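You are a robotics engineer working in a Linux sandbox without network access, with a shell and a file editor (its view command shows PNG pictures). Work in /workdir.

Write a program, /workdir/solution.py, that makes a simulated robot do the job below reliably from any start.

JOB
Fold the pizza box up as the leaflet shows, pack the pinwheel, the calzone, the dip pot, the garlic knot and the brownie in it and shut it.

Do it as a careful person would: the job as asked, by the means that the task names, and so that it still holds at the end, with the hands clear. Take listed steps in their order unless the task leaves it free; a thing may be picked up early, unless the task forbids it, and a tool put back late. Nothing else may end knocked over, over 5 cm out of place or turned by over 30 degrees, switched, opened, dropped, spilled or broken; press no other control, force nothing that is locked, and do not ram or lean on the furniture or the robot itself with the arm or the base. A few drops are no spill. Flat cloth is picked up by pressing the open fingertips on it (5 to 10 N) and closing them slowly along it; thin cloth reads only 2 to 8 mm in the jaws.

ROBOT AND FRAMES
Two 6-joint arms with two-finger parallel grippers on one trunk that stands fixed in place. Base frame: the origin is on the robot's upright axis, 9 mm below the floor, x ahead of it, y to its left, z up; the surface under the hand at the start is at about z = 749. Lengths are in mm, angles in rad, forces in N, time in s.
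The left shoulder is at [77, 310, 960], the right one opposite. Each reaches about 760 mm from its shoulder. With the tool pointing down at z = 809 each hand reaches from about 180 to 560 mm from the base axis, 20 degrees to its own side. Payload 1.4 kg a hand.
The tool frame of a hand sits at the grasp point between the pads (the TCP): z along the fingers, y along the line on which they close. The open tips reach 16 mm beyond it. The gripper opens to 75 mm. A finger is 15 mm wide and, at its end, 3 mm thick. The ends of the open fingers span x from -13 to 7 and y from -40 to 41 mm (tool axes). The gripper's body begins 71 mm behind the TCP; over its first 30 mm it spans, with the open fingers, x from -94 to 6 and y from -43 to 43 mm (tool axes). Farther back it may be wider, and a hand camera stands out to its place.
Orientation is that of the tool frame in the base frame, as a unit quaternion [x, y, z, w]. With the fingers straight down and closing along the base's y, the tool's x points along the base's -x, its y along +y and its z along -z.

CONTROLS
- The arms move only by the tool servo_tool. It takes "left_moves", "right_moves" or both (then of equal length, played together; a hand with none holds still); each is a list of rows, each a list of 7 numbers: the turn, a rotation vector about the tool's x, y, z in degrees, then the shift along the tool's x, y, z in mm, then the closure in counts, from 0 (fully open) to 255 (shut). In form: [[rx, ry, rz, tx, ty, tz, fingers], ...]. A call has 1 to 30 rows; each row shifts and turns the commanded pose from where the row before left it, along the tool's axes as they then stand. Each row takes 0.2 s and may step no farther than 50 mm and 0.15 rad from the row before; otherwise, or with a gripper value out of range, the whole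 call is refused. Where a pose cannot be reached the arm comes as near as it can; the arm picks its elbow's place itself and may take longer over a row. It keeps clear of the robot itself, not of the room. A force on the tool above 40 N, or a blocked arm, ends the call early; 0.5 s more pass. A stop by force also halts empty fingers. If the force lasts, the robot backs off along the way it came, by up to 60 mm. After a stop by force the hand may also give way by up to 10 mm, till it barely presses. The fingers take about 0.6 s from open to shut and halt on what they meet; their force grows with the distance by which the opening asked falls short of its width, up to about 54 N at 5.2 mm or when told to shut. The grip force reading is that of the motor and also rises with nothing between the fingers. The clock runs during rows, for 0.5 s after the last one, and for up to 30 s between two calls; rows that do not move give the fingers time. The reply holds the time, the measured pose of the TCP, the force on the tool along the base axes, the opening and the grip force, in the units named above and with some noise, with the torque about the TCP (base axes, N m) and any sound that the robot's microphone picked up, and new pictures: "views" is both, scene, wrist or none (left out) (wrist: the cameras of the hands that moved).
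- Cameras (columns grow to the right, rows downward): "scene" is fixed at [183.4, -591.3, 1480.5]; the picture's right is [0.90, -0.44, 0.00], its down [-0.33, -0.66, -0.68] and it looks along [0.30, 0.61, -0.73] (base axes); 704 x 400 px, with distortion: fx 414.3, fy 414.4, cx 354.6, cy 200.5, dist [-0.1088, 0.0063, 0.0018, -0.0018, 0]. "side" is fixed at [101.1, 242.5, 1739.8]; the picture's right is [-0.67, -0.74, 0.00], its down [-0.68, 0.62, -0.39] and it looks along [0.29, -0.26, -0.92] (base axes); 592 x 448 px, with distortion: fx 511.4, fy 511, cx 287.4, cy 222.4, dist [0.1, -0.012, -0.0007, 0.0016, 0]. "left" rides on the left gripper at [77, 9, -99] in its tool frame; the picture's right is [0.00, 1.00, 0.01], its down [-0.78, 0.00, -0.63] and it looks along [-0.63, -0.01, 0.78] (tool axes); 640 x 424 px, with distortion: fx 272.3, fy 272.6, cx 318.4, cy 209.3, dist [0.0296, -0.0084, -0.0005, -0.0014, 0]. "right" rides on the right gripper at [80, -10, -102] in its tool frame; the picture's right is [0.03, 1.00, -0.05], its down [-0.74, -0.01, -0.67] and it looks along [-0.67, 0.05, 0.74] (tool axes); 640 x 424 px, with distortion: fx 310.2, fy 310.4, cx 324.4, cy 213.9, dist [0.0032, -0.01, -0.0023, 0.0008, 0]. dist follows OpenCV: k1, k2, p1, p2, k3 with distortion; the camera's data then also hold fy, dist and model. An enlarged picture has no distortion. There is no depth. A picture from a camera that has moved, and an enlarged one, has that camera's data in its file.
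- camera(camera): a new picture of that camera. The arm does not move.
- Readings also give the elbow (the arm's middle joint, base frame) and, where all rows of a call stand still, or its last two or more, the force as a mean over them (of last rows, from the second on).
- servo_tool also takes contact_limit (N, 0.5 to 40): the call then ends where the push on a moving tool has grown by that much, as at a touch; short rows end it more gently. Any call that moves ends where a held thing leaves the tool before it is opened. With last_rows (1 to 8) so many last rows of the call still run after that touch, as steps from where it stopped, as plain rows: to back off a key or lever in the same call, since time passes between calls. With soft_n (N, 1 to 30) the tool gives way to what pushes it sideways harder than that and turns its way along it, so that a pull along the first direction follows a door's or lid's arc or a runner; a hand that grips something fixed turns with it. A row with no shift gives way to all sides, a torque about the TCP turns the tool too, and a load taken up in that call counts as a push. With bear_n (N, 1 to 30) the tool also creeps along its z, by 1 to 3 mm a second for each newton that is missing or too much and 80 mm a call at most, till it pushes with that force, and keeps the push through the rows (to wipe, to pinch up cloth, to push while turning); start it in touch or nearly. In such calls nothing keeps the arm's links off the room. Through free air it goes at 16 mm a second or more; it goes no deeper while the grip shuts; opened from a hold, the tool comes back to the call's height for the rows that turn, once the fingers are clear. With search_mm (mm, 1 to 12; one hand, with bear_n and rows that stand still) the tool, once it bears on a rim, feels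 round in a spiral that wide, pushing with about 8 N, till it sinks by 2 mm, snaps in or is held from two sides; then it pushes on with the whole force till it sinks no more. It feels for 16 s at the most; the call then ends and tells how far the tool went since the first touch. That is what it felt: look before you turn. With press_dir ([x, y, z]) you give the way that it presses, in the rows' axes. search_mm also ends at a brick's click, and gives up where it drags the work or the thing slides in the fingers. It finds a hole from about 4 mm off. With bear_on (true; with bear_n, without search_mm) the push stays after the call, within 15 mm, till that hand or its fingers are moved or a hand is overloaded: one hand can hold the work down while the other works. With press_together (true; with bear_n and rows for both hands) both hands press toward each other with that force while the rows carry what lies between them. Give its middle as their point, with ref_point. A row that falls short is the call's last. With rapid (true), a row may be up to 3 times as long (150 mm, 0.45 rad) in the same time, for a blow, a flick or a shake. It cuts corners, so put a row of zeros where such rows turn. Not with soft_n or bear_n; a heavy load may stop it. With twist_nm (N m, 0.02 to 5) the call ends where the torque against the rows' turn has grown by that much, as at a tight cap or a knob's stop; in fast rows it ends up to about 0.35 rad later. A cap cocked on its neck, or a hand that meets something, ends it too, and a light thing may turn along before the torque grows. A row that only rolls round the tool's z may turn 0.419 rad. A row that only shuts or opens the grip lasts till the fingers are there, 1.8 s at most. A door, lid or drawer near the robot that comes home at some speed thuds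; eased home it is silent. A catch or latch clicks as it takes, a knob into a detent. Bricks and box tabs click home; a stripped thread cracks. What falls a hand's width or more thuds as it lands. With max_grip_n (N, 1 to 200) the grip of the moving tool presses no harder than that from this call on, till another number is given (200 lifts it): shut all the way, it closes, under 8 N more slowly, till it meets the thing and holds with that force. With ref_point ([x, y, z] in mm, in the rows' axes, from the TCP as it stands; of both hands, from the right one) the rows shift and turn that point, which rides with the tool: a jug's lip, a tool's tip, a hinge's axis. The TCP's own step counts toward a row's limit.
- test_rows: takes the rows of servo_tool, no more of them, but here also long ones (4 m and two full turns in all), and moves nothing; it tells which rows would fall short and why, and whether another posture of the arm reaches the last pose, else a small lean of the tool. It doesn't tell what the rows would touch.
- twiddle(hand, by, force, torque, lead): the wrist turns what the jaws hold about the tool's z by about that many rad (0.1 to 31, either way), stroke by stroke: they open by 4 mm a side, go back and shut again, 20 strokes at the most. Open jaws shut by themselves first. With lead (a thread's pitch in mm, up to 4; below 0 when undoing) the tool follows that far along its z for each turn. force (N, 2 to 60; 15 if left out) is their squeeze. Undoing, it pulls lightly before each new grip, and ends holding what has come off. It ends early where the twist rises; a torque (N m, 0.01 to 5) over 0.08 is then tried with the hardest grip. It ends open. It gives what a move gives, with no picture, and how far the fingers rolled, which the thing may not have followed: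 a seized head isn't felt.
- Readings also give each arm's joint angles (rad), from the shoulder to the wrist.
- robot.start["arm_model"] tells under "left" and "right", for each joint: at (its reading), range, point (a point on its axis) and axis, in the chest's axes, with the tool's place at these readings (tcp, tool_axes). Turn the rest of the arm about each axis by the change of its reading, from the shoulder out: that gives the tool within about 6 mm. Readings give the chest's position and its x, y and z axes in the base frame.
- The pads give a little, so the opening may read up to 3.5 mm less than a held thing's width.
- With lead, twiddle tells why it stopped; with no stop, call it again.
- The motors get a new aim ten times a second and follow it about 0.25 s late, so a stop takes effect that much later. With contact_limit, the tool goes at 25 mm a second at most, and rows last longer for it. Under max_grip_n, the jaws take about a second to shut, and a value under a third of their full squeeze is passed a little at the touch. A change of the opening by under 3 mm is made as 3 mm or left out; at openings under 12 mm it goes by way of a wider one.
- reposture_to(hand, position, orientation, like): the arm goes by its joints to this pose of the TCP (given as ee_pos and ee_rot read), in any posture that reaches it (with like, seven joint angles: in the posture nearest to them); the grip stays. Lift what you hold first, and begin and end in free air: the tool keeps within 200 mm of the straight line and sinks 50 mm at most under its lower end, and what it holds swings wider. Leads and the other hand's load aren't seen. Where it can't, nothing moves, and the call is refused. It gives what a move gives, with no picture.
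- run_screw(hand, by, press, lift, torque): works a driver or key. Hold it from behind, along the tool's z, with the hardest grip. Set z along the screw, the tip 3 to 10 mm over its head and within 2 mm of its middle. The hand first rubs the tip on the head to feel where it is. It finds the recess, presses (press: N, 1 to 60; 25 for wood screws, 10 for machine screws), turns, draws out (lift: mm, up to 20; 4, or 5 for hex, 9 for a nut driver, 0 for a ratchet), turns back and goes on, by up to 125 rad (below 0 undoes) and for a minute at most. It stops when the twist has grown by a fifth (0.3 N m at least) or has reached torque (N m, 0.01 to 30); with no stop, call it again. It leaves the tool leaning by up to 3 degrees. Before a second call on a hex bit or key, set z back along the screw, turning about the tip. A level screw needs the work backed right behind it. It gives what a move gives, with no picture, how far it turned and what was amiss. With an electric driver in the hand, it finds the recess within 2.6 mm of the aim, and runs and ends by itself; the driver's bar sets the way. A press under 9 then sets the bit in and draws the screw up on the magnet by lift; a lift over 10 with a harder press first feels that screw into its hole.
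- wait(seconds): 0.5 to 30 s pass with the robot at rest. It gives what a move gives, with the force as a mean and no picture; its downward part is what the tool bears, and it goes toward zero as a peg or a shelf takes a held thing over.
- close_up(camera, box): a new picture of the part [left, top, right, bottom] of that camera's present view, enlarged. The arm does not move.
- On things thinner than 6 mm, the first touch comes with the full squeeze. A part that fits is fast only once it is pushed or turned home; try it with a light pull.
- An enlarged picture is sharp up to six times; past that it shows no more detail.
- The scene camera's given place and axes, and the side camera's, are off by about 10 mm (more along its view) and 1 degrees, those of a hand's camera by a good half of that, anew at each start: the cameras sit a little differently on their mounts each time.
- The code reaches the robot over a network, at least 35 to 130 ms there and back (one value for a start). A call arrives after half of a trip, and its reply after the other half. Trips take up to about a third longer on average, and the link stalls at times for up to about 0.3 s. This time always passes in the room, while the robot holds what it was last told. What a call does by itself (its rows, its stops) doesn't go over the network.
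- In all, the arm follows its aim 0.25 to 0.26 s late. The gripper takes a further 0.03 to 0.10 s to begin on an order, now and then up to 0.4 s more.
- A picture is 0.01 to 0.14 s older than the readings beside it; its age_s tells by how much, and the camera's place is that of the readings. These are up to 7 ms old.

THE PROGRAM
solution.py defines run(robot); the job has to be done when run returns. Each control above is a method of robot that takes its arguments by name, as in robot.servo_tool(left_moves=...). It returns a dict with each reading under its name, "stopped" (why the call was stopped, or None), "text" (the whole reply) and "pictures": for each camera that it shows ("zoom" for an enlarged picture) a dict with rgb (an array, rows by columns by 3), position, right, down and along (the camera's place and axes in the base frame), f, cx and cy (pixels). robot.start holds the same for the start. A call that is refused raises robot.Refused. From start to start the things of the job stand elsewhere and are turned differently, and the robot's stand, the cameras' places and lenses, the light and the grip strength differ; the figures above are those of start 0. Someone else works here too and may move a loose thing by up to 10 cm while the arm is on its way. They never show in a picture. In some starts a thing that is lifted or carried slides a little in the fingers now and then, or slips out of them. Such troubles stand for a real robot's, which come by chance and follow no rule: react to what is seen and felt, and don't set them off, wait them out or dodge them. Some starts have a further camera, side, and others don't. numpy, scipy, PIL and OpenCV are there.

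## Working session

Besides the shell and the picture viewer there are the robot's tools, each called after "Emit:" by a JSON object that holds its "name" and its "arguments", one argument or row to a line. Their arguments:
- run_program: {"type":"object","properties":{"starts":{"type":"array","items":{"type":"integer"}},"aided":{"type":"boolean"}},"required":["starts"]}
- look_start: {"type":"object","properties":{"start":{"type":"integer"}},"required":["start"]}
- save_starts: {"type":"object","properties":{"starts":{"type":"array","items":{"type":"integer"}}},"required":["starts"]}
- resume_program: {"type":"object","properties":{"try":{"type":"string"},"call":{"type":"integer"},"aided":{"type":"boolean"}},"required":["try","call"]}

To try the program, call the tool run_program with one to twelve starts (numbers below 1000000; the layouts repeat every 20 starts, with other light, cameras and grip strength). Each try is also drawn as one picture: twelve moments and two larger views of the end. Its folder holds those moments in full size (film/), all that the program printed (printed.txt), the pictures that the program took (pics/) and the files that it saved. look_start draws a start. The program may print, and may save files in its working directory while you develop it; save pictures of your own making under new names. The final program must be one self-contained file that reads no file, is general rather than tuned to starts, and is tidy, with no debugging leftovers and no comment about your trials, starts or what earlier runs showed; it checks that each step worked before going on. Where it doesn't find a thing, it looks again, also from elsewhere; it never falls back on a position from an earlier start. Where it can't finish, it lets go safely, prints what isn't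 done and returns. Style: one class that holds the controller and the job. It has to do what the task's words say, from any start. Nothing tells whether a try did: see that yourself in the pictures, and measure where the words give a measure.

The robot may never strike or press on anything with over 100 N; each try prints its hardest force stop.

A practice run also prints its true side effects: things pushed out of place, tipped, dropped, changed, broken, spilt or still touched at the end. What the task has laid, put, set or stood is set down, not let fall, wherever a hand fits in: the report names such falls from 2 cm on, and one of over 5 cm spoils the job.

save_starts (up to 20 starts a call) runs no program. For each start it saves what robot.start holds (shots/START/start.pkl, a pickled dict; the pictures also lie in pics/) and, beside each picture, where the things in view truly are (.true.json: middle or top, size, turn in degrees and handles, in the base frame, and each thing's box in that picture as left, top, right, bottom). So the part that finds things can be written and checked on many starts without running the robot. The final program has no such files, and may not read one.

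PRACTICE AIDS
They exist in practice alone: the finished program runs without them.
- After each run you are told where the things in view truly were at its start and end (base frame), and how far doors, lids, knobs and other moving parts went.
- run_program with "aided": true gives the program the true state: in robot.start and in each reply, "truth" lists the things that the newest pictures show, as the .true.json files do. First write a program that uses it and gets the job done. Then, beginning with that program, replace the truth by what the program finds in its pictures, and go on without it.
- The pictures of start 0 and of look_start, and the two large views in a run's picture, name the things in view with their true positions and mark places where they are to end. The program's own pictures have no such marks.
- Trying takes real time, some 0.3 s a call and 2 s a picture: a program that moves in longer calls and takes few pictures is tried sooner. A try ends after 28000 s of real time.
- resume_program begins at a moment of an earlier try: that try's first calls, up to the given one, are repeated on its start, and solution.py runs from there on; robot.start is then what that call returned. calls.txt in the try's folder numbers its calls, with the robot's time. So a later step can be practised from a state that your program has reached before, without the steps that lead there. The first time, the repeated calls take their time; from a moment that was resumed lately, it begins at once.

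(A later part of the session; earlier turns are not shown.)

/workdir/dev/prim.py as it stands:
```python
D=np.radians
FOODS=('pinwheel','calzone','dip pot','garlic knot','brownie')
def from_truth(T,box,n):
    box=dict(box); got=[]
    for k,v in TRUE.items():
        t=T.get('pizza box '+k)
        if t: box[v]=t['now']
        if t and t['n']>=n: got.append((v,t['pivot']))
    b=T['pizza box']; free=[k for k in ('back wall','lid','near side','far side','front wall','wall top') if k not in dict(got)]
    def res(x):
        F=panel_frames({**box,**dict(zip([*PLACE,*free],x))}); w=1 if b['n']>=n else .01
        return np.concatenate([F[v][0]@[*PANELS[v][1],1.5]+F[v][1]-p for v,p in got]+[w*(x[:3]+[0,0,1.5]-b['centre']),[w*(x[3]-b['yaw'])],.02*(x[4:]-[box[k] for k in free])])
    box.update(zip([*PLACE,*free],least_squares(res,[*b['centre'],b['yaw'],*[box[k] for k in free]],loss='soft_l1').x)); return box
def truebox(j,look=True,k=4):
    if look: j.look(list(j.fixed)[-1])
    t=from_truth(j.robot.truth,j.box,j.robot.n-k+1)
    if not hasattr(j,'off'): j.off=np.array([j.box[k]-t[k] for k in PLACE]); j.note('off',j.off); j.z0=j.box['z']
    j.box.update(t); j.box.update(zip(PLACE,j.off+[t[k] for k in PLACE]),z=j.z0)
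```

Emit:
{"name": "run_program", "arguments": {
  "starts": [3,6,10,19],
  "aided": true
}}

```text
start 3: the program ran to its end; ended at 322 s after 304 calls; force stops 0; side effects: none; picture: runs/060_start3/film.png
truly, at the start (base frame, mm): pizza box middle [312.0, -59.0, 732.0], turned 7.0 degrees; pinwheel middle [555.0, -39.0, 744.0], turned 19.0 degrees; pizza box inside top [312.0, -58.0, 734.0], turned 7.0 degrees; calzone middle [555.0, 29.0, 746.0], turned 27.0 degrees; dip pot middle [585.0, 98.0, 745.0], turned -81.0 degrees; garlic knot middle [532.0, -184.0, 747.0], turned 153.0 degrees; brownie middle [556.0, -121.0, 745.0], turned 123.0 degrees; pizza box wall top middle [333.0, -214.0, 732.0], turned to -0.0 degrees (shut 90.0, open 0.0); pizza box inner wall middle [336.0, -242.0, 732.0], turned to 0.0 degrees (shut 90.0, open 0.0); pizza box front wall middle [329.0, -186.0, 732.0], turned to -0.0 degrees (shut 90.0, open 0.0); pizza box left front ear middle [208.0, -202.0, 732.0], turned to -0.0 degrees (shut 90.0, open 0.0); pizza box right front ear middle [450.0, -170.0, 732.0], turned to -0.0 degrees (shut 90.0, open 0.0); pizza box lid flap middle [265.0, 304.0, 732.0], turned to 0.0 degrees (shut 90.0, open 0.0); pizza box left side middle [191.0, -75.0, 732.0], turned to 0.0 degrees (shut 90.0, open 0.0); pizza box right side middle [434.0, -44.0, 732.0], turned to 0.0 degrees (shut 90.0, open 0.0); pizza box right lid wing middle [391.0, 206.0, 732.0], turned to 0.0 degrees (shut 90.0, open 0.0)
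truly, at the end (base frame, mm): pizza box middle [313.0, -64.0, 732.0], turned 7.0 degrees; pinwheel middle [555.0, -39.0, 744.0], turned 19.0 degrees; pizza box inside top [313.0, -63.0, 734.0], turned 7.0 degrees; calzone middle [555.0, 29.0, 746.0], turned 27.0 degrees; dip pot middle [585.0, 98.0, 745.0], turned -81.0 degrees; garlic knot middle [532.0, -184.0, 747.0], turned 153.0 degrees; brownie middle [556.0, -121.0, 745.0], turned 123.0 degrees; pizza box lid middle [284.0, 183.0, 732.0], turned to -0.0 degrees (shut 90.0, open 0.0); pizza box left lid wing middle [172.0, 173.0, 732.0], turned to 0.0 degrees (shut 90.0, open 0.0); pizza box back wall middle [298.0, 62.0, 732.0], turned to 0.0 degrees (shut 90.0, open 0.0); pizza box left back ear middle [177.0, 47.0, 732.0], turned to 0.0 degrees (shut 90.0, open 0.0); pizza box left front ear middle [207.0, -205.0, 732.0], turned to 0.0 degrees (shut 90.0, open 0.0); pizza box left side middle [192.0, -79.0, 732.0], turned to 0.0 degrees (shut 90.0, open 0.0); pizza box lid flap middle [270.0, 300.0, 732.0], turned to 0.0 degrees (shut 90.0, open 0.0); pizza box right lid wing middle [395.0, 200.0, 732.0], turned to 0.0 degrees (shut 90.0, open 0.0); pizza box front wall middle [328.0, -191.0, 732.0], turned to 0.1 degrees (shut 90.0, open 0.0)
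truly, parts that move: pizza box wall top turns from 90 (shut) to 0 (open) degrees: -0 at the start, -0 to -0 on the way, -0 at the end; pizza box inner wall turns from 90 (shut) to 0 (open) degrees: 0 at the start, 0 to 0 on the way, -0 at the end; pizza box front wall turns from 90 (shut) to 0 (open) degrees: -0 at the start, -0 to 0.1 on the way, 0.1 at the end; pizza box left front ear turns from 90 (shut) to 0 (open) degrees: -0 at the start, -0 to -0 on the way, 0 at the end; pizza box right front ear turns from 90 (shut) to 0 (open) degrees: -0 at the start, -0 to -0 on the way, 0 at the end; pizza box lid flap turns from 90 (shut) to 0 (open) degrees: 0 at the start, 0 to 0 on the way, 0 at the end; pizza box left side turns from 90 (shut) to 0 (open) degrees: 0 at the start, 0 to 0 on the way, 0 at the end; pizza box right side turns from 90 (shut) to 0 (open) degrees: 0 at the start, 0 to 11.9 on the way, 0 at the end

start 6: the program ran to its end; ended at 634 s after 607 calls; force stops 0; side effects: none; picture: runs/060_start6/film.png
truly, at the start (base frame, mm): pizza box middle [322.0, -16.0, 748.0], turned 9.0 degrees; pinwheel middle [603.0, -59.0, 760.0], turned -176.0 degrees; pizza box inside top [322.0, -14.0, 749.0], turned 9.0 degrees; calzone middle [522.0, 191.0, 762.0], turned 177.0 degrees; dip pot middle [556.0, 117.0, 761.0], turned -125.0 degrees; garlic knot middle [558.0, 48.0, 762.0], turned -120.0 degrees; brownie middle [524.0, 278.0, 761.0], turned -74.0 degrees; pizza box lid middle [281.0, 230.0, 748.0], turned to 0.0 degrees (shut 90.0, open 0.0); pizza box right lid wing middle [391.0, 252.0, 748.0], turned to 0.0 degrees (shut 90.0, open 0.0); pizza box back wall middle [301.0, 110.0, 748.0], turned to -0.0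 degrees (shut 90.0, open 0.0); pizza box lid flap middle [261.0, 346.0, 748.0], turned to 0.0 degrees (shut 90.0, open 0.0); pizza box right back ear middle [421.0, 129.0, 748.0], turned to 0.0 degrees (shut 90.0, open 0.0); pizza box left lid wing middle [170.0, 215.0, 748.0], turned to 0.0 degrees (shut 90.0, open 0.0); pizza box left front ear middle [222.0, -162.0, 748.0], turned to -0.0 degrees (shut 90.0, open 0.0); pizza box left side middle [201.0, -36.0, 748.0], turned to 0.0 degrees (shut 90.0, open 0.0); pizza box front wall middle [343.0, -141.0, 748.0], turned to -0.0 degrees (shut 90.0, open 0.0)
truly, at the end (base frame, mm): pizza box middle [383.0, -111.0, 748.0], turned 15.0 degrees; pinwheel middle [603.0, -59.0, 760.0], turned -176.0 degrees; pizza box inside top [383.0, -110.0, 750.0], turned 15.0 degrees; calzone middle [522.0, 191.0, 762.0], turned 177.0 degrees; dip pot middle [556.0, 117.0, 761.0], turned -125.0 degrees; garlic knot middle [558.0, 48.0, 762.0], turned -120.0 degrees; brownie middle [524.0, 278.0, 761.0], turned -74.0 degrees; pizza box front wall middle [415.0, -235.0, 748.0], turned to 0.1 degrees (shut 90.0, open 0.0); pizza box left side middle [265.0, -142.0, 748.0], turned to 0.0 degrees (shut 90.0, open 0.0); pizza box left front ear middle [297.0, -265.0, 748.0], turned to 0.0 degrees (shut 90.0, open 0.0); pizza box wall top middle [422.0, -263.0, 748.0], turned to 0.0 degrees (shut 90.0, open 0.0); pizza box back wall middle [351.0, 12.0, 748.0], turned to 0.0 degrees (shut 90.0, open 0.0); pizza box right side middle [478.0, -87.0, 774.0], turned to 86.3 degrees (shut 90.0, open 0.0); pizza box lid middle [321.0, 130.0, 748.0], turned to -0.0 degrees (shut 90.0, open 0.0); pizza box right front ear middle [516.0,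 -208.0, 773.0], turned to -11.9 degrees (shut 90.0, open 0.0); pizza box inner wall middle [429.0, -290.0, 748.0], turned to 0.0 degrees (shut 90.0, open 0.0)
truly, parts that move: pizza box lid turns from 90 (shut) to 0 (open) degrees: 0 at the start, -0.1 to 0 on the way, -0 at the end; pizza box right lid wing turns from 90 (shut) to 0 (open) degrees: 0 at the start, 0 to 0 on the way, 0 at the end; pizza box back wall turns from 90 (shut) to 0 (open) degrees: -0 at the start, -0.2 to -0 on the way, 0 at the end; pizza box lid flap turns from 90 (shut) to 0 (open) degrees: 0 at the start, 0 to 0 on the way, 0 at the end; pizza box right back ear turns from 90 (shut) to 0 (open) degrees: 0 at the start, -26.5 to 0 on the way, -11.9 at the end; pizza box left lid wing turns from 90 (shut) to 0 (open) degrees: 0 at the start, 0 to 0 on the way, 0 at the end; pizza box left front ear turns from 90 (shut) to 0 (open) degrees: -0 at the start, -0 to 0.1 on the way, 0 at the end; pizza box left side turns from 90 (shut) to 0 (open) degrees: 0 at the start, 0 to 11.4 on the way, 0 at the end

start 10: the program ran to its end; ended at 341 s after 304 calls; force stops 0; side effects: none; picture: runs/060_start10/film.png
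truly, at the start (base frame, mm): pizza box middle [437.0, -101.0, 738.0], turned 6.0 degrees; pinwheel middle [641.0, 40.0, 749.0], turned 118.0 degrees; pizza box inside top [437.0, -99.0, 739.0], turned 6.0 degrees; calzone middle [637.0, 119.0, 751.0], turned -124.0 degrees; dip pot middle [636.0, -41.0, 751.0], turned 35.0 degrees; garlic knot middle [662.0, -129.0, 751.0], turned 130.0 degrees; brownie middle [594.0, 212.0, 750.0], turned -63.0 degrees; pizza box left lid wing middle [297.0, 138.0, 738.0], turned to 0.0 degrees (shut 90.0, open 0.0); pizza box left side middle [315.0, -115.0, 738.0], turned to 0.0 degrees (shut 90.0, open 0.0); pizza box left front ear middle [330.0, -241.0, 738.0], turned to -0.0 degrees (shut 90.0, open 0.0); pizza box lid middle [409.0, 147.0, 738.0], turned to 0.0 degrees (shut 90.0, open 0.0); pizza box left back ear middle [302.0, 11.0, 738.0], turned to 0.0 degrees (shut 90.0, open 0.0); pizza box lid flap middle [396.0, 263.0, 738.0], turned to 0.0 degrees (shut 90.0, open 0.0); pizza box back wall middle [423.0, 25.0, 738.0], turned to -0.0 degrees (shut 90.0, open 0.0); pizza box front wall middle [451.0, -228.0, 738.0], turned to -0.0 degrees (shut 90.0, open 0.0); pizza box wall top middle [454.0, -256.0, 738.0], turned to -0.0 degrees (shut 90.0, open 0.0)
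truly, at the end (base frame, mm): pizza box middle [442.0, -105.0, 738.0], turned 6.0 degrees; pinwheel middle [641.0, 40.0, 749.0], turned 118.0 degrees; pizza box inside top [442.0, -104.0, 739.0], turned 6.0 degrees; calzone middle [637.0, 119.0, 751.0], turned -124.0 degrees; dip pot middle [636.0, -41.0, 751.0], turned 35.0 degrees; garlic knot middle [662.0, -129.0, 751.0], turned 130.0 degrees; brownie middle [594.0, 212.0, 750.0], turned -63.0 degrees; pizza box left front ear middle [334.0, -245.0, 738.0], turned to 0.1 degrees (shut 90.0, open 0.0); pizza box left side middle [320.0, -119.0, 738.0], turned to 0.0 degrees (shut 90.0, open 0.0); pizza box front wall middle [456.0, -232.0, 738.0], turned to 0.1 degrees (shut 90.0, open 0.0); pizza box left lid wing middle [303.0, 134.0, 738.0], turned to 0.0 degrees (shut 90.0, open 0.0); pizza box left back ear middle [307.0, 7.0, 738.0], turned to 0.1 degrees (shut 90.0, open 0.0); pizza box back wall middle [428.0, 21.0, 738.0], turned to 0.0 degrees (shut 90.0, open 0.0); pizza box wall top middle [459.0, -261.0, 738.0], turned to -0.0 degrees (shut 90.0, open 0.0); pizza box lid middle [415.0, 142.0, 738.0], turned to -0.0 degrees (shut 90.0, open 0.0); pizza box inner wall middle [462.0, -289.0, 738.0], turned to -0.0 degrees (shut 90.0, open 0.0)
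truly, parts that move: pizza box left lid wing turns from 90 (shut) to 0 (open) degrees: 0 at the start, 0 to 0 on the way, 0 at the end; pizza box left side turns from 90 (shut) to 0 (open) degrees: 0 at the start, 0 to 11.8 on the way, 0 at the end; pizza box left front ear turns from 90 (shut) to 0 (open) degrees: -0 at the start, -0 to 0.1 on the way, 0.1 at the end; pizza box lid turns from 90 (shut) to 0 (open) degrees: 0 at the start, 0 to 0 on the way, -0 at the end; pizza box left back ear turns from 90 (shut) to 0 (open) degrees: 0 at the start, 0 to 0.1 on the way, 0.1 at the end; pizza box lid flap turns from 90 (shut) to 0 (open) degrees: 0 at the start, 0 to 0 on the way, 0 at the end; pizza box back wall turns from 90 (shut) to 0 (open) degrees: -0 at the start, -0 to -0 on the way, 0 at the end; pizza box front wall turns from 90 (shut) to 0 (open) degrees: -0 at the start, -0 to 0.1 on the way, 0.1 at the end

start 19: the program ran to its end; ended at 385 s after 343 calls; force stops 0; side effects: none; picture: runs/060_start19/film.png
truly, at the start (base frame, mm): pizza box middle [330.0, -159.0, 748.0], turned 6.0 degrees; pinwheel middle [543.0, -196.0, 761.0], turned 123.0 degrees; pizza box inside top [330.0, -157.0, 750.0], turned 6.0 degrees; calzone middle [538.0, 80.0, 762.0], turned -42.0 degrees; dip pot middle [509.0, -31.0, 762.0], turned -71.0 degrees; garlic knot middle [511.0, -106.0, 762.0], turned -92.0 degrees; brownie middle [510.0, 176.0, 763.0], turned 97.0 degrees; pizza box front wall middle [343.0, -285.0, 748.0], turned to -0.0 degrees (shut 90.0, open 0.0); pizza box right side middle [452.0, -147.0, 748.0], turned to 0.0 degrees (shut 90.0, open 0.0); pizza box wall top middle [346.0, -314.0, 748.0], turned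 to -0.0 degrees (shut 90.0, open 0.0); pizza box right front ear middle [464.0, -274.0, 748.0], turned to -0.0 degrees (shut 90.0, open 0.0); pizza box left side middle [209.0, -171.0, 748.0], turned to 0.0 degrees (shut 90.0, open 0.0); pizza box back wall middle [318.0, -32.0, 748.0], turned to -0.0 degrees (shut 90.0, open 0.0); pizza box inner wall middle [348.0, -342.0, 748.0], turned to 0.0 degrees (shut 90.0, open 0.0); pizza box left front ear middle [221.0, -298.0, 748.0], turned to -0.0 degrees (shut 90.0, open 0.0); pizza box right back ear middle [439.0, -21.0, 748.0], turned to 0.0 degrees (shut 90.0, open 0.0)
truly, at the end (base frame, mm): pizza box middle [317.0, -166.0, 748.0], turned 2.0 degrees; pinwheel middle [543.0, -196.0, 761.0], turned 123.0 degrees; pizza box inside top [317.0, -164.0, 750.0], turned 2.0 degrees; calzone middle [538.0, 80.0, 762.0], turned -42.0 degrees; dip pot middle [509.0, -31.0, 762.0], turned -71.0 degrees; garlic knot middle [511.0, -106.0, 762.0], turned -92.0 degrees; brownie middle [510.0, 176.0, 763.0], turned 97.0 degrees; pizza box left lid wing middle [195.0, 82.0, 748.0], turned to 0.0 degrees (shut 90.0, open 0.0); pizza box left back ear middle [190.0, -44.0, 748.0], turned to 0.1 degrees (shut 90.0, open 0.0); pizza box lid middle [307.0, 83.0, 748.0], turned to -0.0 degrees (shut 90.0, open 0.0); pizza box back wall middle [312.0, -39.0, 748.0], turned to -0.0 degrees (shut 90.0, open 0.0); pizza box left front ear middle [200.0, -298.0, 748.0], turned to 0.0 degrees (shut 90.0, open 0.0); pizza box left side middle [195.0, -171.0, 748.0], turned to 0.0 degrees (shut 90.0, open 0.0); pizza box front wall middle [322.0, -293.0, 748.0], turned to 0.0 degrees (shut 90.0, open 0.0); pizza box wall top middle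 [323.0, -322.0, 748.0], turned to -0.0 degrees (shut 90.0, open 0.0); pizza box inner wall middle [324.0, -350.0, 748.0], turned to -0.0 degrees (shut 90.0, open 0.0)
truly, parts that move: pizza box front wall turns from 90 (shut) to 0 (open) degrees: -0 at the start, -0 to 0.1 on the way, 0 at the end; pizza box right side turns from 90 (shut) to 0 (open) degrees: 0 at the start, 0 to 12.3 on the way, 0 at the end; pizza box wall top turns from 90 (shut) to 0 (open) degrees: -0 at the start, -0 to -0 on the way, -0 at the end; pizza box right front ear turns from 90 (shut) to 0 (open) degrees: -0 at the start, -0 to -0 on the way, 0 at the end; pizza box left side turns from 90 (shut) to 0 (open) degrees: 0 at the start, 0 to 0 on the way, 0 at the end; pizza box back wall turns from 90 (shut) to 0 (open) degrees: -0 at the start, -0 to -0 on the way, -0 at the end; pizza box inner wall turns from 90 (shut) to 0 (open) degrees: 0 at the start, 0 to 0 on the way, -0 at the end; pizza box left front ear turns from 90 (shut) to 0 (open) degrees: -0 at the start, -0 to -0 on the way, 0 at the end
```

```bash
cd /workdir && ls && wc -l src/*.py && ls runs | tail -20 && cat build.py
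```

```text
build.py
dev
last.sh
mont.py
old
pics
runs
shots
solution.py
src
start0
  395 src/a_head.py
  259 src/b_routines.py
  268 src/c_motion.py
  247 src/d_calib.py
  107 src/e_vision.py
  353 src/g_job.py
 1629 total
056_start3
056_start8
057_start1
057_start10
057_start12
057_start16
057_start3
058_start3
059_start10
059_start11
059_start12
059_start13
059_start15
059_start19
059_start3
059_start6
060_start10
060_start19
060_start3
060_start6
"""build.py EXP [RUN MARK]: dev build.  build.py final: the final program."""
import sys,glob,pickle,base64,zlib,re
src=''.join(open(f).read() for f in sorted(glob.glob('/workdir/src/*.py')))
if sys.argv[1]=='final':
    src=''.join(l for l in src.splitlines(True) if not re.match(r'\s*self\.(note|keep|mark|tr|shot)\(',l))
else:
    st=''
    if len(sys.argv)>2:
        d=sorted(glob.glob(f'/workdir/runs/{sys.argv[2]}*'))[0]; k=[e['state'] for e in pickle.load(open(d+'/log.pkl','rb')) if e['n']==int(sys.argv[3])][0] if sys.argv[3].isdigit() else pickle.load(open(d+'/kept.pkl','rb'))['mark '+sys.argv[3]]
        print('resume',d.split('/')[-1],'call',k['n']); st=base64.b64encode(zlib.compress(pickle.dumps(k))).decode()
    src+=f'\nSTATE={st!r}\n'+open('/workdir/dev/devrun.py').read()+open('/workdir/dev/prim.py').read()+open(f'/workdir/dev/{sys.argv[1]}.py').read()
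compile(src,'solution.py','exec'); open('/workdir/solution.py','w').write(src)
```

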